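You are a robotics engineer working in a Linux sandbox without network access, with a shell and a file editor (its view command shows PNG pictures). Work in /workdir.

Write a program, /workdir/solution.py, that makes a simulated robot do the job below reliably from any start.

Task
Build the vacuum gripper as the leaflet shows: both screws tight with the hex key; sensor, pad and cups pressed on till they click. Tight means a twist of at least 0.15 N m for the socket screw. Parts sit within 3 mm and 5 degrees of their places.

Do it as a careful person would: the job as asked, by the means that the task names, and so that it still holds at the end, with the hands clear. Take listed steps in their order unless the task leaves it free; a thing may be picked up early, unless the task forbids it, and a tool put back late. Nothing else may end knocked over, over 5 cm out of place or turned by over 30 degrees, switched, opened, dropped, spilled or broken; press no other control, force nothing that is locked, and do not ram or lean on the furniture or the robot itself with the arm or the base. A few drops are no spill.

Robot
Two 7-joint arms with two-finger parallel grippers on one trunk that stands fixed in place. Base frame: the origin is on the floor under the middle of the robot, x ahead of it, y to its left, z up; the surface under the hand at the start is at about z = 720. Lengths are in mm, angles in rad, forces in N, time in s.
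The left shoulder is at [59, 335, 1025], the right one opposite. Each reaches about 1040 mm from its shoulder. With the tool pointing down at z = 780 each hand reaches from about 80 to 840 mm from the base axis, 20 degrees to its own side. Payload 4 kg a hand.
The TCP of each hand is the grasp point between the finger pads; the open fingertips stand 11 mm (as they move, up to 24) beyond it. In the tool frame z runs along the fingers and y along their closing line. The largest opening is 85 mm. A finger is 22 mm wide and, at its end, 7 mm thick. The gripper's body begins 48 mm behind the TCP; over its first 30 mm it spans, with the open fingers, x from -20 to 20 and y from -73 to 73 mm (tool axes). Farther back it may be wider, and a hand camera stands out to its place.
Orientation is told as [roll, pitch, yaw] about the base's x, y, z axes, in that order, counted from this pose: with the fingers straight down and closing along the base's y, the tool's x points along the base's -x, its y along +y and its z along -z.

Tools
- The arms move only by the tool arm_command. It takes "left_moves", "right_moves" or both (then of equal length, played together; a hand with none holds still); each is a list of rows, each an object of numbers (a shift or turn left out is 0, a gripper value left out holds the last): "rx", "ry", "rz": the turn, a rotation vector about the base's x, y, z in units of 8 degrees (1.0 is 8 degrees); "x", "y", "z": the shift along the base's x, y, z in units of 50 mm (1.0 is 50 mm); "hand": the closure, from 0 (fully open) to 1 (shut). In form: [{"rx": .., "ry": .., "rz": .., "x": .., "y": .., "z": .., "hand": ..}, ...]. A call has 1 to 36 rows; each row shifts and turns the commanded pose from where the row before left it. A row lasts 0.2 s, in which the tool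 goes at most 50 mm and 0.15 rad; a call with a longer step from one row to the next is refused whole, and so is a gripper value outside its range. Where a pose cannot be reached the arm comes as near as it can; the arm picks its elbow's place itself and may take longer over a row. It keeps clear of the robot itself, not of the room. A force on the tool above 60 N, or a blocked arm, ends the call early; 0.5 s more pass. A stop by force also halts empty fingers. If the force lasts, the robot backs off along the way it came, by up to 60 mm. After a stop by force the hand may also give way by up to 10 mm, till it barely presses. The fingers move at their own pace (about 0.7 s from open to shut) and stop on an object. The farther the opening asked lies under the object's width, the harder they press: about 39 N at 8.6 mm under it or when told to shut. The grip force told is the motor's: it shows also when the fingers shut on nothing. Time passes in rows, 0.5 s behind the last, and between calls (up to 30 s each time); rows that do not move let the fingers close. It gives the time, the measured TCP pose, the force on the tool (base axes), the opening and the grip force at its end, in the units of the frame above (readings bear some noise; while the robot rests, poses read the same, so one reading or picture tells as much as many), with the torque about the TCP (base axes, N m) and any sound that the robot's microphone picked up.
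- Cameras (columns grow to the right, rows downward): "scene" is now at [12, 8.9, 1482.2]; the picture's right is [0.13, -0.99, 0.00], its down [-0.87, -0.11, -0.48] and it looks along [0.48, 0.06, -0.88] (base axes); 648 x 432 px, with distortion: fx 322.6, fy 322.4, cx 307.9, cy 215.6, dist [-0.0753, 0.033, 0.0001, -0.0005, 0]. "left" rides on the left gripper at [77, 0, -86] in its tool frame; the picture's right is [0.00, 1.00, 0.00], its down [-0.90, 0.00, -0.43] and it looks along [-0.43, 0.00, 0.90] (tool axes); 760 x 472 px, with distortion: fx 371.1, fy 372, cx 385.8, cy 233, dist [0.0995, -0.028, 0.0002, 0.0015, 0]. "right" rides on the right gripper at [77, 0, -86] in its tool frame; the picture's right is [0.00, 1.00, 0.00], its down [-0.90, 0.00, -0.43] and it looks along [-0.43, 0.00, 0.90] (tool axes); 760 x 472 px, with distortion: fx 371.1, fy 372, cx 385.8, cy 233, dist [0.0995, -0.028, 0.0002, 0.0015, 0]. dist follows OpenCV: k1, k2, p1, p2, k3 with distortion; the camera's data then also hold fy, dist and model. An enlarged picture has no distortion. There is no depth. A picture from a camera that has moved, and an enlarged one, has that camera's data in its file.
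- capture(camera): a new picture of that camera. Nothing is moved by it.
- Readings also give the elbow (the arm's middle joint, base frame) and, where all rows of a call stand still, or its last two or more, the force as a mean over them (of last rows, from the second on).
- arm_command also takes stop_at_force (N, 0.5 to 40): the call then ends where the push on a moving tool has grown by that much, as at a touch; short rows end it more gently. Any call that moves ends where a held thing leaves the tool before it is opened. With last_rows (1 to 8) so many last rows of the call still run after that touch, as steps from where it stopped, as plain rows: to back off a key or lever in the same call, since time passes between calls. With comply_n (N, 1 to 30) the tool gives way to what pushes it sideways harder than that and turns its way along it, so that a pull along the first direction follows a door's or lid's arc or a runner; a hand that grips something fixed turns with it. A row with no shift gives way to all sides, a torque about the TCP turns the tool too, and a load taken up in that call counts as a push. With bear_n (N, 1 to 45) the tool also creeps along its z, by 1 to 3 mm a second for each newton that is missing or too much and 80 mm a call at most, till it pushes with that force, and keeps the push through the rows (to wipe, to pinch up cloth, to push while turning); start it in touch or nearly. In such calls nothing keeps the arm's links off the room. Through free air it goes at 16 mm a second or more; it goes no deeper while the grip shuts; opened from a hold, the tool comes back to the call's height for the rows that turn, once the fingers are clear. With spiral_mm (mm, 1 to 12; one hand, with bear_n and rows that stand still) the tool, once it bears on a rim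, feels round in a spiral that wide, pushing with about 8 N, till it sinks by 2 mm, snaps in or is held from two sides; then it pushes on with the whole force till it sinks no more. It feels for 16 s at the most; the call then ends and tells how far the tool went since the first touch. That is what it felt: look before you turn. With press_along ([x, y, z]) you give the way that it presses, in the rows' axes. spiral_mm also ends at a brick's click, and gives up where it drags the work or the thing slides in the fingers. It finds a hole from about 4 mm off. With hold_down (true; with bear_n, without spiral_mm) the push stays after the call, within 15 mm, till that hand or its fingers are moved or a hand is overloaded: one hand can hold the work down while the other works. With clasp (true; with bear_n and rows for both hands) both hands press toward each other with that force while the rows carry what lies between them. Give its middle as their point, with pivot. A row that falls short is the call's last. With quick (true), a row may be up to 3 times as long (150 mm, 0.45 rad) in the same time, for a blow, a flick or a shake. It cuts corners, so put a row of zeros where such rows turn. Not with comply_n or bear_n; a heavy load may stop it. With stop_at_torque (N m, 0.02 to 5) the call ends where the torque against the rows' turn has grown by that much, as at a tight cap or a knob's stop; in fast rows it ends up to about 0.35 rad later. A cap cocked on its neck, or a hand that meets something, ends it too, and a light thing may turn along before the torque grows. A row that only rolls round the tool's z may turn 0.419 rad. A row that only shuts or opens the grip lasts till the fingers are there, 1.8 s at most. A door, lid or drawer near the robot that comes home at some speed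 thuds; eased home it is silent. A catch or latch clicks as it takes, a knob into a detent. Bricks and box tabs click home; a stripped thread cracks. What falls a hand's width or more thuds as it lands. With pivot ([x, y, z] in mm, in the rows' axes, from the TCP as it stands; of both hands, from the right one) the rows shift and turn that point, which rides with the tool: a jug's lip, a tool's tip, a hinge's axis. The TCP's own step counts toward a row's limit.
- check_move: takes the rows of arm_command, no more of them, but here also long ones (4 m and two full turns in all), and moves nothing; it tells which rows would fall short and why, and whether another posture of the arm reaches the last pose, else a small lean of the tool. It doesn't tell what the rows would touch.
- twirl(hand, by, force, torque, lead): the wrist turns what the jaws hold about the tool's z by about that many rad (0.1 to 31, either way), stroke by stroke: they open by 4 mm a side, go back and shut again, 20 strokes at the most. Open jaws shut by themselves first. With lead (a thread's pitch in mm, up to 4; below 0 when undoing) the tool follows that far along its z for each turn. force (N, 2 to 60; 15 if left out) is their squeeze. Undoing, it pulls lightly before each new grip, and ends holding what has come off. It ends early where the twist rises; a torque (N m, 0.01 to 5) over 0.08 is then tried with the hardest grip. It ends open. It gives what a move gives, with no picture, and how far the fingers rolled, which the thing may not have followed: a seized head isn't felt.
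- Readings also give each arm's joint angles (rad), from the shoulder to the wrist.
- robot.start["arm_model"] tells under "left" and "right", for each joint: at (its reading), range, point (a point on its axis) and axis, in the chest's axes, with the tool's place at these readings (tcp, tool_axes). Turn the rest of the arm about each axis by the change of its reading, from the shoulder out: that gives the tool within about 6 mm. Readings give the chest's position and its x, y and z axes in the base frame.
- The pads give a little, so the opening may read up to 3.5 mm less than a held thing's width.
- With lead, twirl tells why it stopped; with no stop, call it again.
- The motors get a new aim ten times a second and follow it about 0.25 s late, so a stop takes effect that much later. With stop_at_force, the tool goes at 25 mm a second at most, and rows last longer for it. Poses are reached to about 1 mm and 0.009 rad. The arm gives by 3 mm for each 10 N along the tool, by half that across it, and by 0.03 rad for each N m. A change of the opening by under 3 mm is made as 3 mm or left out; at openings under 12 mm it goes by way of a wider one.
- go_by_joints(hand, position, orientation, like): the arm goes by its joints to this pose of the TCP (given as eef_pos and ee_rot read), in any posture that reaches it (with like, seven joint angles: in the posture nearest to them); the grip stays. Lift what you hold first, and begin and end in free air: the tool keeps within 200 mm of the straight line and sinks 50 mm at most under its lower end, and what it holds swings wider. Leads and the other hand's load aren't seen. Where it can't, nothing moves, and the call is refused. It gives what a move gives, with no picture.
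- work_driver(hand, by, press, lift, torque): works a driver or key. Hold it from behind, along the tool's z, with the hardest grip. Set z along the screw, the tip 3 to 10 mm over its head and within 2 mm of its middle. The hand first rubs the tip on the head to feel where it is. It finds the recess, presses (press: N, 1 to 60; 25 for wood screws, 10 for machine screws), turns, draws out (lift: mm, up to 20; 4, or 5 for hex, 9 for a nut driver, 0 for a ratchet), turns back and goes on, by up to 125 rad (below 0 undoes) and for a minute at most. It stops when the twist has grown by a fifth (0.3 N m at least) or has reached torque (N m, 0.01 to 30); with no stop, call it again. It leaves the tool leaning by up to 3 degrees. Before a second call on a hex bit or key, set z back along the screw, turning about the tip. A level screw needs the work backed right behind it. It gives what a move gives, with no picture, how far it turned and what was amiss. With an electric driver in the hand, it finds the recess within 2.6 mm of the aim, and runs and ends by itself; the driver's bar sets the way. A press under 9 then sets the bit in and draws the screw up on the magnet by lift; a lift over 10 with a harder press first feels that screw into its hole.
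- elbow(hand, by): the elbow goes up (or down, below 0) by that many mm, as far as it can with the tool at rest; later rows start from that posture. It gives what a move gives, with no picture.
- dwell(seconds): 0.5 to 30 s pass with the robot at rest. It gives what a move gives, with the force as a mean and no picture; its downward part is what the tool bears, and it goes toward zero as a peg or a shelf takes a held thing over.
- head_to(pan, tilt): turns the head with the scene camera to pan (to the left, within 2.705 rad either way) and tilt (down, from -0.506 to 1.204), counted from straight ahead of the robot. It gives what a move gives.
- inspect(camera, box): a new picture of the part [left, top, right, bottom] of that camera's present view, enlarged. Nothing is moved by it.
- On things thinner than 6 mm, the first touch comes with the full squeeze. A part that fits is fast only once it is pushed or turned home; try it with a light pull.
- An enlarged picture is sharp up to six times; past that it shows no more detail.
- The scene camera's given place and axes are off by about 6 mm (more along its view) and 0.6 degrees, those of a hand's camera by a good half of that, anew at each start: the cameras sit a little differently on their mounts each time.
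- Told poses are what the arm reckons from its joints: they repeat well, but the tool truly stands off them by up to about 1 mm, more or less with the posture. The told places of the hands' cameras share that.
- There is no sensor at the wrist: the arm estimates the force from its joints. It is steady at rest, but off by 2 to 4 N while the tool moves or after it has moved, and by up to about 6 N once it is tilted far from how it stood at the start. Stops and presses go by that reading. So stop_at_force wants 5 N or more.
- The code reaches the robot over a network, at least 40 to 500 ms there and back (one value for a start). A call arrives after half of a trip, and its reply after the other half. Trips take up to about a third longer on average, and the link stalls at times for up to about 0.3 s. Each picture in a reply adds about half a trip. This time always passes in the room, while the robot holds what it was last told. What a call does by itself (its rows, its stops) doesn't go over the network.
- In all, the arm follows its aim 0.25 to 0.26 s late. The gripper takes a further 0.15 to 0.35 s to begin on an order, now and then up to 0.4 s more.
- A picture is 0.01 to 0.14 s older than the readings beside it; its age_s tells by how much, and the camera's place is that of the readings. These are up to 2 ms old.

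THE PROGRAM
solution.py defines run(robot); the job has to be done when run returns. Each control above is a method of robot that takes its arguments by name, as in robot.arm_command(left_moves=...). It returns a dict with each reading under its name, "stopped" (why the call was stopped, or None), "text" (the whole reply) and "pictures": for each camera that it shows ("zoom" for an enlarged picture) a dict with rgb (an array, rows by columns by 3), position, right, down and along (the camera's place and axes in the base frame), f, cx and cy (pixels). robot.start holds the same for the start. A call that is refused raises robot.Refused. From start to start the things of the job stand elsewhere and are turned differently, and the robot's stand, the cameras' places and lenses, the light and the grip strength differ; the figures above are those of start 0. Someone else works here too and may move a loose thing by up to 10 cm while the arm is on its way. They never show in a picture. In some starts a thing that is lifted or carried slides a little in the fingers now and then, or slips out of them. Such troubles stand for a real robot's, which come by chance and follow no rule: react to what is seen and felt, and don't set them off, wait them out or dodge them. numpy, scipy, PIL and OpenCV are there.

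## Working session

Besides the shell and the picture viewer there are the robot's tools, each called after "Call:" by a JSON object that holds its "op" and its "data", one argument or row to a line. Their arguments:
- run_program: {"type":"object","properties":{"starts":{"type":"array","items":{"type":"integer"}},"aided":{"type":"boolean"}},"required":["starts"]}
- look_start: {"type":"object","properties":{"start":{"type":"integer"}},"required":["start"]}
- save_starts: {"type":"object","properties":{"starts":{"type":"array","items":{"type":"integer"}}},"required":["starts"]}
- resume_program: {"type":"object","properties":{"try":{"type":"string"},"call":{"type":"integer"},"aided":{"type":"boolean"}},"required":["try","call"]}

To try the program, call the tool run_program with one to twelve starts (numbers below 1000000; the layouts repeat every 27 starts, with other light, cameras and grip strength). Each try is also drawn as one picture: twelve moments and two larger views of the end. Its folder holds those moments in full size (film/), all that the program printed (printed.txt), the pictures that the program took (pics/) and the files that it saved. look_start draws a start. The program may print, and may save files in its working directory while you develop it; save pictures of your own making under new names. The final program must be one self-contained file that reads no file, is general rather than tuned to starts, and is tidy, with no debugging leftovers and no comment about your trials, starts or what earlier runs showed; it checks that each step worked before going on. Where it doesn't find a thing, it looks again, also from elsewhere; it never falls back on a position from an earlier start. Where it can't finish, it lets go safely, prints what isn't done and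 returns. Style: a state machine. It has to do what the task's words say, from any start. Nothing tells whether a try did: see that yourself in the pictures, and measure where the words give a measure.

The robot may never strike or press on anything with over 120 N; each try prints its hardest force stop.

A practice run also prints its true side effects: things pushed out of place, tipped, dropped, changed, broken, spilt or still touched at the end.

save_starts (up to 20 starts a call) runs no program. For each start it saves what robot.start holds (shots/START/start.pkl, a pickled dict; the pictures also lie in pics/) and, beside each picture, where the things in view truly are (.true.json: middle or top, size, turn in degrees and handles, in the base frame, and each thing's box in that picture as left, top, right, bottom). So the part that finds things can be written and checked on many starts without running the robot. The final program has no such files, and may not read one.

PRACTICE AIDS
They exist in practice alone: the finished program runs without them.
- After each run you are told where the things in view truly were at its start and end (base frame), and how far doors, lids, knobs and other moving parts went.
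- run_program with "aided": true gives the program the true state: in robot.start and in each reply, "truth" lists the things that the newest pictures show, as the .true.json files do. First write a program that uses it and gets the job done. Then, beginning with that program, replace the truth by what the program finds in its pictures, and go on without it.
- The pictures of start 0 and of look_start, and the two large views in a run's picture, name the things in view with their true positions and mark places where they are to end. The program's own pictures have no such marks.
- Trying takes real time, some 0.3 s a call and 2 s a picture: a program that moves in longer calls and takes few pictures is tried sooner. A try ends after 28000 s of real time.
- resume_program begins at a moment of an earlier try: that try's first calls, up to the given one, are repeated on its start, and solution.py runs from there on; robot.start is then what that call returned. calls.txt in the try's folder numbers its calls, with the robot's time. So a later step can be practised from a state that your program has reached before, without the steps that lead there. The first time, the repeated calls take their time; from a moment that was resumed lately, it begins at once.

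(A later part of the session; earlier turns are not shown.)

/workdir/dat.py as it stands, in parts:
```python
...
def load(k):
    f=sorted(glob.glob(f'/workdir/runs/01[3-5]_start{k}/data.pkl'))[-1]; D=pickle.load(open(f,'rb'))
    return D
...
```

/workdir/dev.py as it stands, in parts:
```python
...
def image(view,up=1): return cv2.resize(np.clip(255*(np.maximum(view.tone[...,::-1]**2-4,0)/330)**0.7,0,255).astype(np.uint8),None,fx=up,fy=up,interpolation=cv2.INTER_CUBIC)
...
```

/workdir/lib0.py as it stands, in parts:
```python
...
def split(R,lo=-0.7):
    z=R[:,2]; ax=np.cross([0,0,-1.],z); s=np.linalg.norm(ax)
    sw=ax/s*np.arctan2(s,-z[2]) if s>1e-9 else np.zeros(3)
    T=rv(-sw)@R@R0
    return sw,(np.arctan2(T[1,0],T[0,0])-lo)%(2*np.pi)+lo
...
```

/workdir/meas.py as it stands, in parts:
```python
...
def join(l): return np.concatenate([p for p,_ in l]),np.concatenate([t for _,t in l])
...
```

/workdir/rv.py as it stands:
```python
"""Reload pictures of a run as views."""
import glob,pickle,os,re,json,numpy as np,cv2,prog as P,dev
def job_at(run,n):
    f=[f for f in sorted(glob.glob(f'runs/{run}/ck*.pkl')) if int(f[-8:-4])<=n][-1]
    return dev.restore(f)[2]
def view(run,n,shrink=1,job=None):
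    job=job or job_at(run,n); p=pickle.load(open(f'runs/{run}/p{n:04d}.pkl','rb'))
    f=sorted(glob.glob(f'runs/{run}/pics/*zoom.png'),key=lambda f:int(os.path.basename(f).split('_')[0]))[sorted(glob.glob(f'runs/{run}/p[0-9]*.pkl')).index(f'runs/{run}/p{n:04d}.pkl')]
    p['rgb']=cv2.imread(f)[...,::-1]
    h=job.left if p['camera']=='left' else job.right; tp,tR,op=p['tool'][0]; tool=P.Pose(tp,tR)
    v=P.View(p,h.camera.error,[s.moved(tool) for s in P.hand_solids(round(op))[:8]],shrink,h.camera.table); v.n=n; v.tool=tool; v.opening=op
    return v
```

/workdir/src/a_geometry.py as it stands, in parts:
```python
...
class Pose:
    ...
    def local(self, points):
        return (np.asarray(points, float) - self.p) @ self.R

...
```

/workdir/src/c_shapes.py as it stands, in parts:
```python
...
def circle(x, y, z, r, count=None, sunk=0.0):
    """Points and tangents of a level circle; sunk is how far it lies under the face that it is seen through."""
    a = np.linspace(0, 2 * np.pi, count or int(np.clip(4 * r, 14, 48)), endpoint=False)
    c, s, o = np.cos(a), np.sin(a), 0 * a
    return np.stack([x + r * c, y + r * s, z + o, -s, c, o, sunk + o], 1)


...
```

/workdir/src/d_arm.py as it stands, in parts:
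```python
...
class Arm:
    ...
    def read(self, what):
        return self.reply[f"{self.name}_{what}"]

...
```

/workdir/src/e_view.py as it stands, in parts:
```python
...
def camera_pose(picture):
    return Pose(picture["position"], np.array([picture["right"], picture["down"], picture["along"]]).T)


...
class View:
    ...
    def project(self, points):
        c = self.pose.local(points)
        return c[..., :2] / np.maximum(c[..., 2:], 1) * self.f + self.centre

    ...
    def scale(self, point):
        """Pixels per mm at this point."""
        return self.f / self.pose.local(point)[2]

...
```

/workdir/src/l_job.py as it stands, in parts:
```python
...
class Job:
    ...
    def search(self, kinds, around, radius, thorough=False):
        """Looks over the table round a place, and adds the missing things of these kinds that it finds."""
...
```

```bash
cd /workdir && cat exp_cup.py; sed -n 1,200p runs/017_start3/printed.txt | cut -c1-220 | head -60; cat t17.py; cat t22.py; cat t21.py
```

```text
import numpy as np, pickle, prog as P
def run(robot):
    arm=P.Arm(robot,'left'); out=open('exp.txt','w'); cam=P.Camera(arm)
    P.Arm(robot,'right').go([(P.Arm(robot,'right').parking,45)])
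    def call(tool,**k):
        try: arm.call(tool,**k); return ''
        except P.Slipped: return 'ALARM '
    def rows(r): return call('arm_command',left_moves=r)
    def rd(): return f"{arm.opening}/{arm.read('grip_force')} "
    hand=lambda w:{'hand':1-w/85}
    def cups():
        T=robot.capture(camera='left').get('truth') or []
        return [t for t in T if t['name']=='suction cup' and t['tilt']<5 and t['centre'][1]>50]
    p=np.array([520.,200,950]); arm.go([(P.Pose(p,arm.leaning(p)),45)])
    first=[t for t in robot.start['truth'] if t['name']=='suction cup' and t['tilt']<5 and t['centre'][1]>0]
    C=cups() or first
    if not C: return
    at=np.array(C[0]['centre'],float)
    V={'A':[[hand(16)]],'B':[[hand(23)],[hand(19.5)],[hand(16)]],'C':[[hand(0)]],'D':[[hand(12)]],'E':[[hand(w) for w in np.linspace(27,16,9)]],'F':[[hand(18.5)]]}
    for rep in range(5):
        for name,calls in V.items():
            R=arm.leaning(at,0.1); tool=P.Pose(at+5*P.UP-R[:,2]*(P.fingertip(20)-6),R)
            arm.go([(tool+P.UP*45,40)],29); arm.go([(tool,12)]); arm.settle(tool,0.7)
            s=name+' '
            for c in calls: s+=rows(c)
            s+=rd(); s+=call('dwell',seconds=0.5)+rd()
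            s+=rows([{'z':0.25}]*3+[{'x':0.5},{'x':-0.5},{}])+rd(); s+=call('dwell',seconds=0.5)+rd()
            if rep==0:
                v=robot.inspect(camera='left',box=[310,200,460,293]); 
            try: arm.go([(tool+P.UP*0.3,12)])
            except P.Slipped: s+='ALARM2 '; arm.go([(tool+P.UP*0.3,12)])
            arm.set_width(29); arm.go([(tool+P.UP*45,25)])
            C=cups(); near=[t for t in C if np.linalg.norm(t['centre']-at)<3]
            s+='ok' if near else 'LOST'
            out.write(s+'\n'); out.flush()
            if not near:
                if not C:
                    arm.go([(P.Pose(p,arm.leaning(p)),45)]); C=cups()
                if not C: return
                near=C
            at=np.array(near[0]['centre'],float)
from dat import *
import sys
from multiprocessing import Pool
LF=pickle.load(open('leaf.pkl','rb')); TH=pickle.load(open('things.pkl','rb'))
class Rb: start=None
arms=[Arm(Rb,'left'),Arm(Rb,'right')]
def desc(v):
    l,y=lean_and_yaw(v.tool.R); return f"{v.arm.name[0]} lean{np.degrees(np.linalg.norm(l)):.0f} tw{wrap(y-v.arm.azimuth(v.tool.p)-np.pi):.1f}"
def one(k):
    B=Bench(Pose(CAL[k]['left'][0]),Pose(*LF[k])); B.things=[Thing(KINDS[n],Pose(p,R)) for n,p,R in TH[k]]+[Thing(KINDS['key'],B.stand@KEY_HOME)]
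    plate=B.stand+UP*PLATE_LEVEL; out=[]; N=0; T0=time.time()
    for seat in SEATS:
        L=[t for t in B.things if t.kind is seat.kind and not t.seat]
        if not L: continue
        t=L[0]; log=[]; t0=time.time()
        for i in range(4):
            c,a,b=plan(B,arms,t,seat.goals(plate))
            if a is None: log.append('NO PLAN ways=%d'%len(ways_out(t.kind.shape,t.pose,B.obstacles(t)))); break
            N+=1; log.append(f"[{c:.1f} tilt{np.degrees(t.pose.tilt):.0f} {desc(a)} w{len(a.way)} -> {desc(b)}]"); p0=B.stand.local(t.middle); t.pose=b.pose
            if i==0: c0=c; q=p0
            if t.pose.p[2]>TABLE+40: break
        if len(sys.argv)>1 or 'NO' in log[-1] or c0>(8 if seat.kind.name not in('screw','sensor') else 15) or time.time()-t0>8: out.append(f"{k} {seat.name} from {np.round(B.stand.local(t.middle) if 'NO' in log[0] else q)} {' '.join(log)} t{time.time()-t0:.1f}")
        t.pose=plate@Pose(seat.place); t.seat=seat.name
    return '\n'.join(out+[f'{k}: {N} carries {time.time()-T0:.0f}s'])
for r in Pool(2).imap(one,[int(x) for x in sys.argv[1:]] or K): print(r,flush=True)
from rv import *
ims=[]
for run,n in (('016_start0',459),('016_start0',488),('016_start0',650),('016_start4',478),('016_start6',410),('016_start6',483),('016_start6',502),('016_start11',430),('016_start5',None)):
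    if n is None: n=[int(l.split()[0]) for l in open(f'runs/{run}/log.txt') if 'measure_key' in l][-1]
    v=view(run,n,1); tool=v.tool; before=tool@P.Pose((0,0,94.3),P.DOWNWARD)
    kind=P.KINDS['key']; shots=kind.shots([v],before(P.KEY.middle),[])
    res=[]
    for rot in np.arange(-0.12,0.121,0.03):
      best=[]
      for dx in (-4,0,4):
        for dz in (0,4,8):
            R=P.turn(rot*tool.R[:,1])@before.R; c=before(96*P.UP)+tool.R@(dx,0,dz)
            p,sh,cnt=P.fit(P.KEY,P.Pose(c-R@(96*P.UP),R),shots,P.SPANS,[2,0.5,2,0.003,0.002,0.003],tool.R)
            best.append((sh,p))
      sh,p=max(best,key=lambda b:b[0]); res.append((sh,rot,p))
    print(run,n,' '.join(f'{r:+.2f}:{s:.2f}' for s,r,p in res)); sh,rot,p=max(res,key=lambda b:b[0]); print('   tip',tool.local(p.p).round(1),'handle',tool.local(p(96*P.UP)).round(1),' at rot0 tip',tool.local(res[4][2].p).round(1))
    im=dev.image(v)
    for u in shots[0].edges(P.KEY,p)[1]: cv2.circle(im,(int(u[0]),int(u[1])),1,(0,255,255),-1)
    ims.append(im[130:,200:560])
cv2.imwrite('v/a.png',np.vstack([np.hstack(ims[:4]),np.hstack(ims[4:8])]))
from rv import *
for s in (0,2,3,4,5,6,7,9,10,11):
    run=f'016_start{s}'; fresh=False; out=[]
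    for l in open(f'runs/{run}/log.txt'):
        if ' pick R key' in l and 'w16' in l: fresh=True
        m=re.match(r' *(\d+) +\S+ +tip ',l)
        if m:
            n=int(m[1]); v=view(run,n,2); before=v.tool@P.Pose((0,0,94.3),P.DOWNWARD)
            shots=P.TIP.shots([v],before.p,[]); shots[0].tint=None
            g=P.guesses(P.KEY_TIP,shots,before(P.KEY_TIP.middle),[before.R],8,0)[0][1]
            f,sh,c=P.fit(P.KEY_TIP,g,shots,P.SPANS,[3,3,0,0,0,0]); d=v.tool.local(f.p)
            out.append(f"{'*' if fresh else ''}({d[0]:.1f},{d[1]:.1f}|{sh:.1f})"); fresh=False
    print(s,' '.join(out[:16]))
```

```bash
cd /workdir && cat t19.py t20.py; for k in 0 4 8; do echo == $k; grep -E "PRINT|measure_key|work_driver \{" runs/016_start$k/log.txt | sed -E 's/ +/ /g' | cut -c1-200 | head -40; done
```

```text
import re,glob,sys
for f in sorted(glob.glob('runs/01[56]_start*/log.txt')):
    L=open(f).read().split('\n'); cur=None
    for l in L:
        m=re.search(r' pick ([LR]) (\w+)\[.*at <(\S+) (\S+) (\S+) t(\d+)@(\S+) y\S+> tool <(\S+) (\S+) (\S+) t(\d+)@(\S+) ',l)
        if m:
            if cur: print(cur)
            cur=None
            if m[2]=='cup':
                import numpy as np
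                ax=lambda t,a:np.array([np.sin(t)*np.cos(a),np.sin(t)*np.sin(a),np.cos(t)])
                a=ax(*np.radians([float(m[6]),float(m[7])])); z=ax(*np.radians([float(m[11]),float(m[12])]))
                mid=np.array([float(m[i]) for i in (3,4,5)])+a*14.35; tp=np.array([float(m[i]) for i in (8,9,10)])
                cur=f"{f[5:-8]:12s}{l.split()[0]:>5} t{m[6]:>3} rel{np.degrees(np.arccos(-a@z)):4.0f} bite{24.3-(mid-tp)@z:5.1f} off{np.linalg.norm(np.cross(mid-tp,z)):4.1f}"
        elif cur:
            if 'left the tool' in l: cur+=' ALARM'
            m=re.search(r'set_width \w+ 16 -> None (op\S+ gf\S+)',l)
            if m: cur+=' '+m[1]
            m=re.search(r'still_holds . -> (\w+) (op\S+ gf\S+)',l)
            if m: cur+=' ['+m[1][0]+' '+m[2]+']'
            m=re.search(r'measure_grip . -> (\S+)',l)
            if m: cur+=' s'+m[1]
            if 'wriggle' in l and '=' not in l: cur+=' W'
            if 'PRINT' in l: cur+=' !'+l.split('PRINT')[1][-22:]
    if cur: print(cur)
import re,glob,sys
import numpy as np
kind=sys.argv[1]
for f in sorted(glob.glob('runs/%s_start*/log.txt'%sys.argv[2])):
    L=open(f).read().split('\n'); cur=None
    for l in L:
        m=re.search(r' insert ([LR]) (\w+)(.*)',l)
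        if m or re.search(r' choose $',l):
            if cur: print(cur)
            cur=None
            if m and m[2]==kind: cur=f"{f[5:-8].replace('_start','_'):7s}{l.split()[0]:>5} {m[1]}{m[3].replace(' at ','').replace(', ',',')}"
        elif cur:
            m=re.search(r'feel \w+ <(\S+) (\S+) (\S+) t(\d+).* step=([35]) -> (\S+) at\[ *(\S+) +(\S+) +(\S+) *\]',l)
            if m:
                d=np.array([float(m[i]) for i in (7,8,9)])-[float(m[i]) for i in (1,2,3)]
                cur+=f' {"t"+m[4] if m[5]=="5" else ""}({d[0]:.1f},{d[1]:.1f},{d[2]:.1f})' + ('*' if 'stopped' in prev else '')
            m=re.search(r"spiral_mm.*\[ *(\S+) +(\S+) +(\S+) *\] F",l)
            if m: cur+=' W'
            m=re.search(r'refit '+kind+r' (\S+) moved \[ *(\S+) +(\S+) +(\S+) *\].*?(tilt\d+)?$',l)
            if m: last=f' m{m[1]} z{m[4]} {m[5] or ""}'
            if 'sits_right' in l: cur+=last+(' OK' if 'True' in l else ' NO')
            if 'PRINT' in l: cur+=' !'+l.split('PRINT')[1][-22:]
        prev=l
    if cur: print(cur)
== 0
 331 559.5 PRINT lay_down: the fingers have closed further on the part
 380 649.4 PRINT pick: the fingers have closed further on the part
 459 769.3 measure_key R -> None <-0.8 0.1 94.4 t180@-11 y-0> 
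 463 843.8 . work_driver {'hand': 'right', 'by': 90, 'press': 10, 'lift': 5, 'torque': 0.4} turned: 14.416 [664.2 -30.8 883.3] F [-1. -0.2 -1.7]
 467 903.8 . work_driver {'hand': 'right', 'by': 90, 'press': 10, 'lift': 5, 'torque': 0.4} turned: 12.985 [665.5 -30.7 881.4] F [ 0.2 -1.5 -1.3]
 471 962.8 . work_driver {'hand': 'right', 'by': 90, 'press': 10, 'lift': 5, 'torque': 0.4} turned: 10.891|stopped: the twist has grown [665.6 -30.3 872.9] F [-0.4 -0.4 -0.7]
 477 970.4 measure_key R -> None <-2.2 0.5 93.9 t179@-11 y-0> 
 482 1031.2 . work_driver {'hand': 'right', 'by': 90, 'press': 10, 'lift': 5, 'torque': 0.4} turned: 0.0|stopped: the bit has found no recess [624.7 -29.7 892.2] F [-0.8 -2. 4.3]
 488 1038.4 measure_key R -> None <9.4 0.6 97.9 t176@-172 y-0> 
 488 1038.4 PRINT tighten: the key leans in the fingers
 492 1041.3 measure_key R -> None <8.6 0.8 97.7 t177@-167 y-0> 
 515 1118.6 PRINT return_key: the key does not go into its place
 517 1122.6 !! measure_key Slipped the fingers have closed further on the part
 517 1122.6 PRINT return_key: the fingers have closed further on the part
 650 1295.7 measure_key R -> None <-54.2 -0.1 89.8 t142@0 y-90> 
 673 1376.5 PRINT return_key: the key does not go into its place
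 674 1377.7 PRINT recover: the key cannot be put there as it lies in the fingers
 678 1383.6 measure_key R -> None <-54.0 -0.3 89.9 t143@1 y-90> 
 700 1462.3 PRINT return_key: the key does not go into its place
 705 1469.5 measure_key R -> None <-53.8 -0.2 90.0 t143@1 y-90> 
 727 1548.7 PRINT return_key: the key does not go into its place
 732 1555.7 measure_key R -> None <-53.6 -0.2 90.1 t143@1 y-90> 
 753 1633.9 PRINT return_key: the key does not go into its place
 754 1635.1 PRINT recover: the key cannot be put there as it lies in the fingers
 758 1641.0 measure_key R -> None <-53.4 -0.2 90.2 t143@1 y-90> 
 780 1720.2 PRINT return_key: the key does not go into its place
 785 1727.2 measure_key R -> None <-53.3 -0.2 90.2 t143@1 y-90> 
1027 2093.7 PRINT no key is found
1028 2098.4 PRINT Not done: sensor at (0, -53), pad, spring at (50, 50), spring at (50, -50), spring at (-50, 50), spring at (-50, -50), collar at (50, 50), collar at (50, -50), collar at (-50, 50), c
== 4
 342 522.2 PRINT pick: the screw is not where it was
 467 706.6 measure_key R -> None <0.8 0.4 94.7 t180@-120 y0> 
 472 776.6 . work_driver {'hand': 'right', 'by': 90, 'press': 10, 'lift': 5, 'torque': 0.4} turned: 0.0|stopped: the bit has found no recess [620.4 -28. 886.1] F [-1.3 -1.2 0.8]
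 478 785.1 measure_key R -> None <5.5 0.1 98.2 t178@-179 y0> 
 478 785.1 PRINT tighten: the key leans in the fingers
 482 787.6 measure_key R -> None <5.1 -0.0 98.0 t178@174 y1> 
 483 789.5 PRINT return_key: the fingers have closed further on the part
 513 830.1 measure_key R -> None <-60.9 0.1 84.5 t137@-0 y-90> 
 514 832.5 PRINT return_key: the fingers have closed further on the part
 531 851.3 PRINT choose: no grip is found for the key
 537 860.5 PRINT choose: no grip is found for the key
 543 869.1 PRINT choose: no grip is found for the key
 549 876.5 PRINT choose: no grip is found for the key
 555 884.7 PRINT choose: no grip is found for the key
 561 892.4 PRINT choose: no grip is found for the key
 567 900.7 PRINT choose: no grip is found for the key
 573 908.9 PRINT choose: no grip is found for the key
 574 913.8 PRINT Not done: sensor at (0, -53), pad, spring at (50, 50), spring at (50, -50), spring at (-50, 50), spring at (-50, -50), collar at (50, 50), collar at (50, -50), collar at (-50, 50), co
== 8
 352 571.5 !! measure_key Slipped the fingers have closed further on the part
 352 571.5 PRINT tighten: the fingers have closed further on the part
 369 592.4 PRINT choose: no grip is found for the key
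 375 604.6 PRINT choose: no grip is found for the key
 381 617.0 PRINT choose: no grip is found for the key
 387 628.4 PRINT choose: no grip is found for the key
 393 640.0 PRINT choose: no grip is found for the key
 399 651.2 PRINT choose: no grip is found for the key
 405 662.1 PRINT choose: no grip is found for the key
 411 673.4 PRINT choose: no grip is found for the key
 417 684.9 PRINT choose: no grip is found for the key
 423 696.2 PRINT choose: no grip is found for the key
 424 701.8 PRINT Not done: sensor at (0, -53), pad, spring at (50, 50), spring at (50, -50), spring at (-50, 50), spring at (-50, -50), collar at (50, 50), collar at (50, -50), collar at (-50, 50), co
```

```bash
cd /workdir && for k in gasket plate screw sensor pad spring collar cup key; do python3 t20.py $k "01[56]" > /tmp/t20_$k.txt; echo "$k: $(wc -l < /tmp/t20_$k.txt) inserts, $(grep -c ' W' /tmp/t20_$k.txt) with wriggle"; grep ' W' /tmp/t20_$k.txt | cut -c1-230 | head -9; done; head -32 runs/017_start3/exp.txt
```

```text
gasket: 14 inserts, 0 with wriggle
plate: 15 inserts, 0 with wriggle
screw: 36 inserts, 6 with wriggle
015_3    358 L(21,0) t144(-0.3,-0.5,0.4) (1.9,-0.4,3.2)* W m0.09 z0.7 tilt0 NO m0.60 z-0.1 tilt0 OK
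016_0    361 R(21,0) t144(-0.2,0.1,0.3) (0.7,0.1,3.1)* W m0.37 z1. tilt14 OK
016_10   324 L(21,0) t143(-0.6,-0.6,0.0) (0.6,0.0,4.1)* W m0.31 z0.8 tilt17 OK
016_11   316 L(21,0) t144(-0.2,0.3,1.5) (1.4,0.0,11.5)* W m0.75 z0.1 tilt0 OK
016_12   307 L(21,0) t144(-0.5,0.0,-0.1) (1.5,0.3,3.0) W m0.26 z0.7 tilt17 NO m0.03 z-2.4 tilt17 NO m0.26 z0.2 tilt17 NO ! 0) does not sit right
016_9    365 L(21,0) t144(-0.3,-0.7,-0.6) (1.0,0.1,3.4)* W m0.40 z0.9 tilt14 OK
sensor: 10 inserts, 3 with wriggle
016_3    562 L(0,-53) t135(-0.1,0.0,-0.4) (-0.1,-0.2,4.8)* W m0.84 z0.5 tilt0 OK t174(0.3,-0.8,-0.1)
016_6    555 R(0,-53) t144(0.0,0.3,-0.2) (-0.3,-0.5,9.9)* W m0.00 z0.3 tilt90 NO m0.00 z0.7 tilt90 NO m0.00 z-1.9 tilt90 NO !53) does not sit right
016_7    455 R(0,-53) t145(0.6,0.1,-0.8) (0.4,0.4,10.8)* W t146(0.7,0.4,-0.7) (0.5,0.4,0.5) m0.79 z0.8 tilt0 OK t180(0.1,0.0,0.0)
pad: 9 inserts, 0 with wriggle
spring: 37 inserts, 3 with wriggle
015_1    593 R(-50,50) t178(-0.3,0.5,0.3) t178(-0.5,-0.4,26.9)* W m0.82 z0.9 tilt0 OK
016_10   762 R(50,-50) t179(-0.1,0.2,0.3) t179(-1.0,-0.7,24.6)* W m0.78 z1.1 tilt0 OK
016_11   678 L(-50,-50) t136(-0.1,-0.5,0.5) t136(0.2,-0.5,23.0)* W m0.27 z0.4 tilt0 OK
collar: 36 inserts, 2 with wriggle
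015_1    705 L(-50,-50) t179(-0.8,0.2,0.0) t179(-0.7,0.4,11.0)* W m1.00 z-0.8 tilt0 OK
016_6    803 R(50,-50) t179(0.0,0.1,-0.8) t179(-0.1,0.5,12.3)* W m0.99 z-0.4 tilt0 OK
cup: 43 inserts, 11 with wriggle
015_1    812 L(-50,50) t180(0.0,0.2,-0.1) (0.7,0.1,4.0)* W m0.91 z0.4 tilt0 OK t180(0.2,0.7,0.0)
015_1    853 L(-50,-50) t180(0.1,-0.1,1.0) (0.1,0.0,2.7) W m0.89 z1. tilt0 OK t180(0.1,-0.4,0.4)
016_10   910 L(50,50) t179(-0.2,0.5,0.0) (1.0,-0.4,2.7) W m0.89 z0.3 tilt180 OK t180(-0.1,0.7,-0.3)
016_10   982 R(50,-50) t163(-0.6,-0.4,0.8) (-0.4,0.4,7.5)* W t162(-0.1,0.4,-0.1) (-0.1,-0.1,0.4) m0.74 z0.6 tilt180 OK t180(-0.4,0.0,-0.3)
016_10  1066 R(-50,50) t163(0.6,0.8,1.2) (0.3,-0.1,8.2)* W !ed further on the part
016_10  1151 R(-50,50) t162(-0.5,0.4,0.4) (0.4,-0.4,8.4)* W m0.00 z-0. tilt81 NO m0.01 z1.9 tilt81 NO m0.00 z1.1 tilt81 NO !50) does not sit right
016_2   1011 L(-50,-50) t165(-0.1,1.0,1.5) (-0.1,0.2,6.0)* W !ed further on the part
016_2   1078 R(-50,-50) t163(-0.7,0.3,0.5) (0.4,-0.1,7.1)* W m0.00 z0.4 tilt0 NO m0.00 z-1.1 tilt0 NO m0.00 z0.8 tilt0 NO !50) does not sit right
016_7    724 L(50,50) t179(-0.8,0.4,0.1) (0.4,-0.3,3.5)* W m0.88 z0.6 tilt0 OK t180(-0.1,0.6,-0.5)
key: 36 inserts, 17 with wriggle
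015_1    415 R(-20,-420) t179(0.3,-0.6,-0.5) t179(-0.2,-0.6,28.3)* W m0.81 z-3.2  NO m0.66 z-1.4  OK
015_3    443 R(-20,-420) t178(-0.1,0.9,0.1) t178(0.2,-0.2,29.0)* W m0.14 z-0.9  NO m0.52 z2.3  OK
015_3    532 R(-20,-420) t179(-0.1,-0.1,0.7) t179(0.7,-0.3,29.2)* W m0.65 z-2.3  OK
015_3    562 R(-20,-420) t179(0.6,-0.4,0.4) t179(0.2,0.2,29.4)* W m0.62 z-2.7  NO m0.50 z-2.3  OK
015_3    601 R(-20,-420) t178(0.2,0.2,-0.5) t178(0.0,0.3,29.1)* W m0.26 z2.  OK
016_0    492 R(-20,-420) t177(0.4,0.8,0.5) t177(0.3,0.4,33.6)* W t177(-0.5,-0.9,0.3) t177(-1.0,0.4,33.4)* W t177(-0.5,-0.6,0.5) t177(-0.3,-1.4,33.5)* W ! not go into its place !ed further on the part
016_0    650 R(-20,-420) t142(-0.2,0.0,-0.4) t142(-0.1,0.2,28.1)* W t142(-0.4,-0.4,-0.5) t142(0.5,0.5,28.2)* W t142(0.0,-0.1,0.5) t142(-0.2,-0.4,28.1)* W ! not go into its place !it lies in the fingers
016_0    678 R(-20,-420) t143(-0.4,-0.7,-0.7) t143(-0.3,0.2,28.1)* W t143(0.0,0.6,-0.7) t143(0.3,-0.3,27.8)* W t143(0.0,-0.1,-0.4) t143(0.1,0.2,27.7)* W ! not go into its place
016_0    705 R(-20,-420) t143(0.9,-0.4,-0.4) t143(0.0,-0.5,28.0)* W t143(0.3,-0.2,0.5) t143(-0.2,-0.4,27.8)* W t143(0.5,0.1,0.5) t143(-0.3,0.1,27.6)* W ! not go into its place
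A 17.5/4.1 17.5/3.6 17.5/4.1 17.5/3.4 ok
B 17.2/4.4 17.2/5.1 17.2/4.6 17.2/4.1 ok
C 13.5/33.8 13.5/33.5 13.5/33.7 13.5/34.1 ok
D 15.5/12.4 15.5/11.6 15.5/11.5 15.5/11.8 ok
E 17.2/4.8 17.2/4.4 17.2/4.3 17.2/4.4 ok
F 19.1/1.5 19.1/1.1 19.1/0.9 19.1/1.3 ok
A 15.5/25.8 16.8/9.1 17.5/3.5 17.5/3.7 ok
B 14.5/22.2 17.2/6.7 17.2/5.4 17.2/5.1 ok
C 13.5/33.4 13.5/33.7 13.5/33.4 13.5/34.0 ok
D 15.2/12.6 15.2/13.0 15.2/13.1 15.2/12.8 ok
E 17.2/4.6 17.2/4.6 17.2/5.1 17.2/5.2 ok
F 19.1/1.8 19.1/1.2 19.1/1.0 19.1/1.1 ok
A 17.5/3.4 18.2/3.7 17.5/3.5 17.5/3.4 ok
B ALARM 24.1/1.5 17.5/3.7 17.5/3.5 17.5/3.4 ok
C 13.5/33.8 13.5/33.8 13.5/33.5 13.5/33.4 LOST
D 15.2/13.7 15.2/13.4 15.2/14.0 15.2/13.2 ok
E 17.2/4.6 17.2/4.8 17.2/4.9 17.2/5.1 ok
F 19.1/1.2 19.1/1.7 19.1/1.3 19.1/1.2 ok
A 17.5/3.3 17.5/3.7 17.5/3.4 17.5/3.3 ok
B ALARM 19.1/8.0 17.2/4.4 17.2/5.0 17.2/4.9 ok
C 13.5/34.2 13.5/33.4 13.5/33.7 13.5/33.8 ok
D 14.9/13.7 15.2/11.5 15.2/11.7 15.2/11.8 ok
E ALARM 19.1/9.1 17.2/4.7 17.2/4.3 17.2/4.0 ok
F 19.1/1.4 19.1/1.3 19.1/0.9 19.1/0.9 ok
A 17.5/4.0 17.5/3.2 17.5/3.6 17.5/3.6 ok
B ALARM 18.5/8.2 17.5/4.3 17.5/3.2 17.5/3.8 ok
C 13.5/33.5 13.5/33.5 13.5/34.1 13.5/33.5 ok
D 15.2/11.6 15.2/12.3 15.2/12.0 15.2/11.9 ok
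E ALARM 19.1/0.2 25.7/0.0 15.8/0.1 15.8/0.0 ok
F 16.5/20.5 19.5/0.5 ALARM 19.1/1.1 19.1/1.0 ok
```

```bash
cd /workdir && ls runs/016_start0/p0[5-9]*.pkl | tr '\n' ' ' | sed 's/runs.016_start0.//g' | cut -c1-900; echo; cat > t23.py <<'E'
from rv import *
ims=[]
for run in ('016_start0','016_start4','016_start8'):
  for f in sorted(glob.glob(f'runs/{run}/p[0-9]*.pkl')):
    n=int(f[-8:-4])
    if n<350 : continue
    job=job_at(run,n) if not ims or n%10==0 else job
    p=pickle.load(open(f,'rb'))
    if p['camera']!='right': continue
    st=job.right.stand; hole=st((-20,-420,36)); c=P.camera_pose(p).local(hole); u=c[:2]/c[2]*p['f']+(p['cx'],p['cy'])
    if not(60<u[0]<700 and 60<u[1]<410) or p['f']/c[2]<2.6: continue
    v=view(run,n,1,job); u=v.project(hole); s=v.scale(hole)
    M=np.array([[8/s,0,160-8/s*u[0]],[0,8/s,160-8/s*u[1]]]); im=cv2.warpAffine(dev.image(v),M,(320,320),flags=cv2.INTER_CUBIC)
    for r in (4,6):
      for q in v.project(hole+r*P.RING[::2]): q=M@[*q,1]; cv2.circle(im,(int(q[0]),int(q[1])),1,(0,255,255),-1)
    cv2.putText(im,f'{run[-2:]} {n} {s:.1f}',(3,15),0,0.5,(0,255,0)); ims.append(im)
print(len(ims)); ims=ims[::max(1,len(ims)//8)][:8]; ims+=[ims[0]*0]*(8-len(ims))
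cv2.imwrite('v/a.png',np.vstack([np.hstack(ims[:4]),np.hstack(ims[4:8])]))
E
python3 t23.py
```

```text
p0522.pkl p0525.pkl p0528.pkl p0531.pkl p0534.pkl p0537.pkl p0540.pkl p0543.pkl p0546.pkl p0550.pkl p0553.pkl p0556.pkl p0559.pkl p0562.pkl p0565.pkl p0568.pkl p0571.pkl p0574.pkl p0577.pkl p0580.pkl p0583.pkl p0586.pkl p0589.pkl p0592.pkl p0595.pkl p0599.pkl p0602.pkl p0605.pkl p0608.pkl p0611.pkl p0614.pkl p0617.pkl p0620.pkl p0623.pkl p0626.pkl p0629.pkl p0632.pkl p0635.pkl p0638.pkl p0641.pkl p0649.pkl p0650.pkl p0677.pkl p0678.pkl p0704.pkl p0705.pkl p0731.pkl p0732.pkl p0757.pkl p0758.pkl p0784.pkl p0785.pkl p0807.pkl p0810.pkl p0813.pkl p0816.pkl p0819.pkl p0822.pkl p0825.pkl p0828.pkl p0831.pkl p0834.pkl p0837.pkl p0840.pkl p0843.pkl p0846.pkl p0849.pkl p0852.pkl p0855.pkl p0858.pkl p0861.pkl p0864.pkl p0867.pkl p0870.pkl p0873.pkl p0876.pkl p0879.pkl p0883.pkl p0886.pkl p0889.pkl p0892.pkl p0895.pkl p0898.pkl p0901.pkl p0904.pkl p0907.pkl p0910.pkl p0914.pkl p0917.pkl p0920.pkl 

8
```

View /workdir/v/a.png

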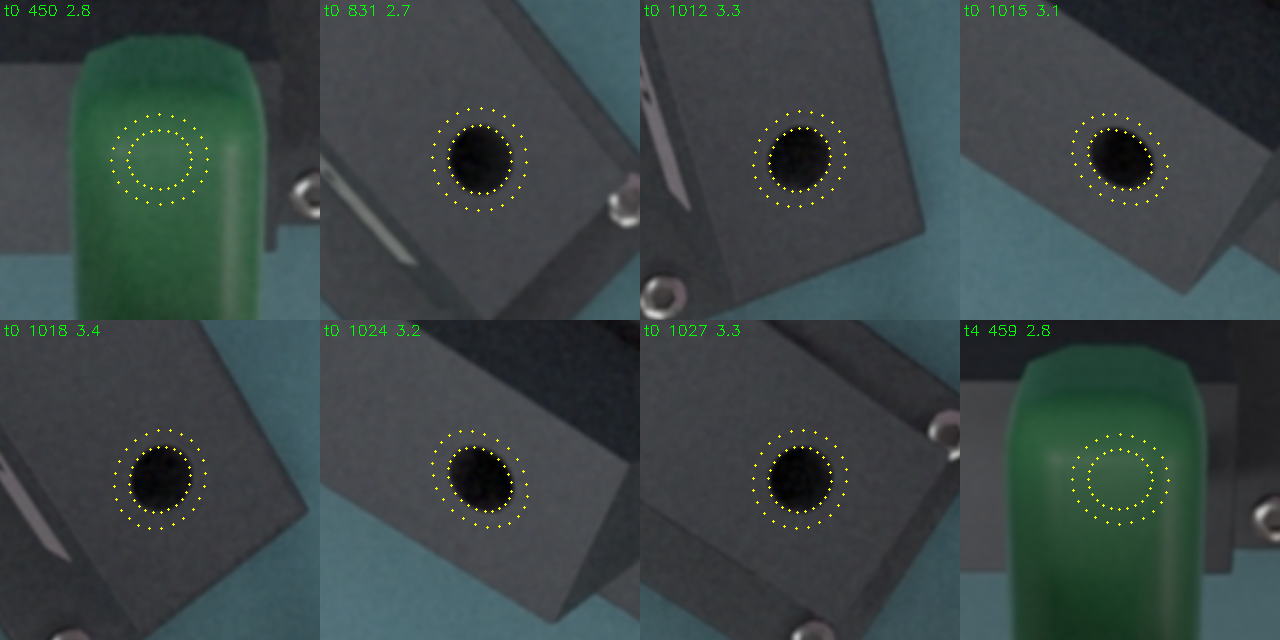

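```bash
cd /workdir && cat > t24.py <<'E'
import re,glob,sys
for f in sorted(glob.glob('runs/%s_start*/log.txt'%sys.argv[1])):
    L=open(f).read().split('\n'); ctx=''
    for i,l in enumerate(L):
        m=re.search(r' (pick|insert|lay_down|press|drive) ([LR]) (\w*)',l)
        if m and '=' not in l: ctx=m[1]+' '+m[3]
        m=re.search(r'feel \w+ <.*> .*-> (\S+) at',l)
        if m and float(m[1])>2 and not (ctx.startswith('insert') and 'spiral' in ''.join(L[i:i+4])) and not (ctx.startswith('press') and 'step=2.5' in l):
            print(f[5:-8],ctx,re.sub(' +',' ',l)[:140])
E
python3 t24.py '01[56]' | head -30; grep -c "" runs/016_start10/log.txt; grep -n -B12 -m1 "no free way" runs/016_start10/log.txt | sed -E 's/ +/ /g' | cut -c1-220
```

```text
015_start1 insert screw  307 511.2 feel right <596.5 20.0 809.1 t144@-0 y-0> step=3 -> 2.10 at[597.9 19.6 811.3] F[1.3 0.5 1.4] op12.8 
015_start1 insert collar  670 1444.5 feel right <646.3 -29.4 822.0 t177@-157 y21> step=5 -> 9.14 at[645.8 -29.8 831.1] F[ 1.2 -1.2 1.7] op17.5 
015_start3 pick key  626 1487.5 feel right <577.7 -498.8 829.7 t180@3 y-0> step=5 -> 22.18 at[ 577.3 -499.9 851.9] F[ 0. -0.3 1.7] op24.8 
016_start12 insert screw  417 712.8 feel left <598.4 -80.6 821.7 t144@1 y1> step=5 -> 15.95 at[598.8 -82.2 837.6] F[3. 0.4 0.5] op12.9 
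016_start12 insert screw  422 716.4 feel left <598.8 -80.3 821.9 t144@1 y1> step=5 -> 15.60 at[598.7 -83. 837.3] F[ 2.3 -0.4 -0.5] op12.9 
016_start12 insert screw  427 720.2 feel left <598.7 -80.1 822.1 t144@1 y1> step=5 -> 9.96 at[598.7 -80.8 832. ] F[1.6 1.4 0.1] op11.6 
016_start12 insert screw  459 769.3 feel left <597.7 -81.6 818.4 t144@4 y4> step=5 -> 14.77 at[597.6 -82.6 833.2] F[2.3 0.1 1.2] op12.9 
016_start12 insert screw  464 772.9 feel left <598.1 -81.2 818.6 t145@4 y4> step=5 -> 14.86 at[597.6 -82.3 833.4] F[ 3.5 0.6 -0.9] op12.9 
016_start12 insert screw  469 776.7 feel left <597.7 -81.0 818.6 t145@4 y4> step=5 -> 13.96 at[598. -81.3 832.6] F[ 1.8 -0.1 -1.7] op12.9 
016_start12 insert screw  495 816.0 feel left <597.9 -82.1 818.4 t144@6 y5> step=5 -> 16.00 at[597.7 -82.7 834.4] F[ 2.8 1.2 -0.6] op12.9 
016_start12 insert screw  500 819.6 feel left <597.9 -82.0 818.7 t144@6 y6> step=5 -> 16.12 at[597.9 -83. 834.8] F[ 1.1 0.1 -0.8] op11.9 
016_start12 insert screw  505 823.2 feel left <597.8 -82.0 818.6 t144@6 y6> step=5 -> 16.37 at[597.7 -82.8 835. ] F[ 2.3 0.3 -1.3] op11.9 
016_start12 insert screw  533 864.1 feel left <598.7 -81.6 821.5 t144@4 y4> step=5 -> 15.19 at[599.6 -82.3 836.7] F[ 2.5 0.8 -1.6] op12.2 
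016_start12 insert screw  538 867.9 feel left <599.1 -81.5 821.9 t144@4 y4> step=5 -> 14.53 at[599.3 -82.3 836.4] F[ 2.9 0.5 -1.5] op12.2 
016_start12 insert screw  543 871.5 feel left <599.1 -81.5 821.7 t144@4 y4> step=5 -> 14.99 at[599.5 -82. 836.7] F[ 2.1 1.2 -0.6] op12.2 
016_start12 insert screw  572 912.8 feel left <598.7 -81.7 818.1 t144@4 y4> step=5 -> 14.51 at[598.5 -81.8 832.6] F[ 2.4 1.2 -0.3] op12.9 
016_start12 insert screw  577 916.3 feel left <598.5 -81.3 818.1 t144@4 y4> step=5 -> 14.12 at[598.7 -81.5 832.2] F[ 2.7 0.5 -0.5] op12.9 
016_start12 insert screw  582 920.0 feel left <598.6 -81.0 818.0 t144@4 y4> step=5 -> 14.11 at[598.7 -81.8 832.1] F[ 2.7 0. -1.8] op12.9 
016_start12 insert screw  609 959.1 feel left <597.7 -82.1 818.6 t144@6 y5> step=5 -> 15.20 at[597.6 -82. 833.8] F[3. 1. 0.9] op12.9 
016_start12 insert screw  614 962.7 feel left <597.6 -81.8 818.9 t144@5 y5> step=5 -> 14.24 at[597.7 -82.3 833.1] F[ 2.3 0.6 -2.3] op12.9 
016_start12 insert screw  619 966.5 feel left <597.7 -81.6 818.9 t144@5 y5> step=5 -> 10.94 at[597.2 -82.6 829.8] F[3.4 0.8 0.8] op12.9 
016_start12 insert screw  645 1005.4 feel left <597.8 -82.9 818.7 t144@8 y7> step=5 -> 14.66 at[598.5 -84.2 833.3] F[ 2.6 -0.4 -0.1] op12.9 
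016_start12 insert screw  650 1009.1 feel left <598.1 -82.5 818.8 t144@7 y7> step=5 -> 14.46 at[598.6 -82.5 833.3] F[ 3.6 0.4 -1.1] op12.9 
016_start12 insert screw  655 1012.8 feel left <598.0 -82.4 819.0 t144@7 y7> step=5 -> 14.56 at[598.4 -83.6 833.5] F[ 3.2 -0.3 -2.2] op12.9 
016_start12 insert screw  682 1053.5 feel left <628.2 -65.0 819.0 t145@-128 y-128> step=5 -> 14.53 at[628.7 -65.6 833.6] F[ 2.2 -1.4 -0.6] op12.9 
016_start12 insert screw  687 1057.2 feel left <628.3 -65.4 819.0 t145@-128 y-127> step=5 -> 14.74 at[627.9 -65.3 833.7] F[ 1.5 -2.1 -0.6] op12.9 
016_start12 insert screw  692 1061.0 feel left <628.4 -65.4 819.1 t145@-129 y-127> step=5 -> 14.50 at[628.3 -65.6 833.6] F[ 2.2 -2.3 -0.1] op12.9 
016_start3 insert screw  348 656.1 feel left <597.2 -79.8 809.3 t145@0 y0> step=3 -> 2.30 at[599.2 -80.2 811.5] F[2.1 0.5 0.7] op12.9 
016_start6 pick screw  353 646.7 feel right <675.9 -240.3 749.7 t163@-84 y-22> step=5 -> 36.50 at[ 675. -232.3 785.3] F[0.5 0.5 0.4] op21.6 
016_start6 insert spring  730 1806.5 feel right <691.2 -182.0 811.2 t163@8 y8> step=5 -> 6.31 at[ 690.3 -181.9 817.5] F[-2.1 1.9 -1. ] op14.0 
1756
286- 290 448.0 pick L screw[ 496.6 -242.8 731.1] (left at <511.1 -245.2 728.3 t79@171 y116> tool <472.4 -243.4 752.7 t127@-1 y-30> w13 way1)
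287- 291 455.6 go right [[<470.0 -340.0 1010.0 t180@0 y-1> 45]] 85.00 -> None q[ 0.1 0.3 0.2 1.7 -0.1 1.2 0.1] 
288- 292 459.3 go left [[<436.3 -242.9 779.5 t127@-1 y-30> 45]] 22.00 -> None q[ 1.5 1.1 0.3 1.3 1. 0.8 -1.8] 
289- 294 460.4 refit screw 0.97 moved [-0.3 -0.2 -0.1] turned0.8 err[-0.7 1. -0. ] tilt81
290- 295 463.6 feel left <471.9 -243.4 752.3 t126@-1 y-31> step=5 -> -0.33 at[ 473.2 -243.3 753.4] F[ 2.8 -0.6 1.2] op22.4 
291- 297 465.4 settle left <471.9 -243.4 752.3 t126@-1 y-31> 0.70 -> None off[0. 0.5 0.2] 
292- 298 467.2 set_width left 4.00 -> None op11.2 gf44.0 F[ 3. -1.7 -0.7] 
293- 300 469.6 go left [[<471.9 -243.4 797.3 t126@-1 y-31> 12]] -> None q[ 1.5 1.1 0.3 1.3 1. 0.7 -1.8] 
294- 300 469.6 = pick carry 
295- 300 469.6 insert 
296- 300 469.6 insert L screw at (21, 0)
297- 300 469.6 hover L [[<615.6 20.6 763.5 t0@0 y0> 0.00] [<615.6 20.6 767.0 t0@0 y0> 0.40] [<615.6 20.6 770.0 t0@0 y0> 0.80]] 35.70
298: 300 469.6 !! hover Trouble there is no free way
```

```bash
cd /workdir && for k in 0 4 8; do grep -E "locate R key|locate L key" runs/016_start$k/log.txt | sed -E 's/ +/ /g' | cut -c1-200 | awk 'NR>1' | head -5; done; ls runs/016_start8 | grep -v -E "^(p|o|ck)[0-9]"; python3 - <<'E'
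import json,glob
for k in (0,4,8):
    for f in glob.glob(f'/workdir/runs/016_start{k}/*.json')+glob.glob(f'/workdir/runs/016_start{k}/*.txt'): print(f)
E
head -3 /tmp/t20_gasket.txt /tmp/t20_plate.txt; grep -o " m0\.[0-9]* " /tmp/t20_gasket.txt | sort | head -3;  grep -o " m0\.[0-9]* " /tmp/t20_plate.txt | sort | head -3
```

```text
 638 1272.7 locate R key [ 448. -166.6 753.3] -> <482.9 -216.6 729.3 t90@131 y-139> cpu1.8
 810 1811.4 locate R key [ 625.3 -452.7 802.9] key[ 625.3 -452.7 802.9] -> None cpu2.3
1018 2080.3 locate R key [ 635.4 -486.9 732.8] -> None cpu4.9
1027 2093.7 locate R key [ 615.9 -513.3 741. ] -> None cpu4.9
 500 809.5 locate R key [ 382.7 -240. 723.1] -> <359.3 -191.1 727.0 t89@-62 y28> cpu2.2
 531 851.3 locate R key [ 528. -131. 726.9] -> <580.7 -119.5 729.7 t88@-165 y-75> cpu2.9
 537 860.5 locate R key [ 529.5 -133.1 731.4] key[ 529.5 -133.1 731.4] -> <581.4 -120.7 733.2 t90@-166 y-76> cpu2.7
 543 869.1 locate R key [ 530. -133.8 733.1] key[ 530. -133.8 733.1] -> <580.1 -117.5 734.1 t91@-164 y-74> cpu2.0
 549 876.5 locate R key [ 529.2 -132.1 733.3] key[ 529.2 -132.1 733.3] -> <580.2 -117.0 734.3 t91@-164 y-74> cpu2.4
 369 592.4 locate R key [ 366.7 -283. 732.2] -> <419.4 -295.8 728.3 t90@165 y-105> cpu1.9
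 375 604.6 locate R key [ 368.1 -282.5 728.3] key[ 368.1 -282.5 728.3] -> <419.0 -296.6 728.1 t90@165 y-105> cpu2.2
 381 617.0 locate R key [ 367.8 -283. 728.3] key[ 367.8 -283. 728.3] -> <419.5 -296.6 728.5 t89@165 y-105> cpu1.9
 387 628.4 locate R key [ 368.3 -283. 729. ] key[ 368.3 -283. 729. ] -> <419.1 -296.4 727.9 t90@165 y-105> cpu2.0
 393 640.0 locate R key [ 367.9 -282.8 728.1] key[ 367.9 -282.8 728.1] -> <419.1 -297.3 726.4 t89@165 y-105> cpu1.8
calls.txt
film
film.png
log.txt
pics
printed.txt
solution.py
/workdir/runs/016_start0/log.txt
/workdir/runs/016_start0/calls.txt
/workdir/runs/016_start0/printed.txt
/workdir/runs/016_start4/log.txt
/workdir/runs/016_start4/calls.txt
/workdir/runs/016_start4/printed.txt
/workdir/runs/016_start8/log.txt
/workdir/runs/016_start8/calls.txt
/workdir/runs/016_start8/printed.txt
==> /tmp/t20_gasket.txt <==
015_1    237 R t178(0.4,-0.4,-0.1) (0.8,0.1,0.6) m0.83 z0.1 tilt0 OK
015_3    244 R t179(-0.3,0.4,-0.2) (0.3,-0.6,0.2) m0.88 z0.6 tilt0 OK
016_0    265 R t178(-0.3,0.8,-0.4) (0.6,0.2,0.2) m0.87 z0. tilt0 OK

==> /tmp/t20_plate.txt <==
015_1    256 R t180(-0.4,-0.5,-0.2) (0.2,-0.3,-0.2) m0.67 z0.3 tilt0 OK
015_3    315 R t179(0.2,-0.8,-0.2) (0.1,-0.3,0.4) m0.70 z0.4 tilt0 OK
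016_0    309 R t180(-0.9,-0.1,0.0) (-0.4,0.5,0.2) m0.65 z0.2 tilt0 OK
 m0.74 
 m0.75 
 m0.79 
 m0.58 
 m0.65 
 m0.67 
```

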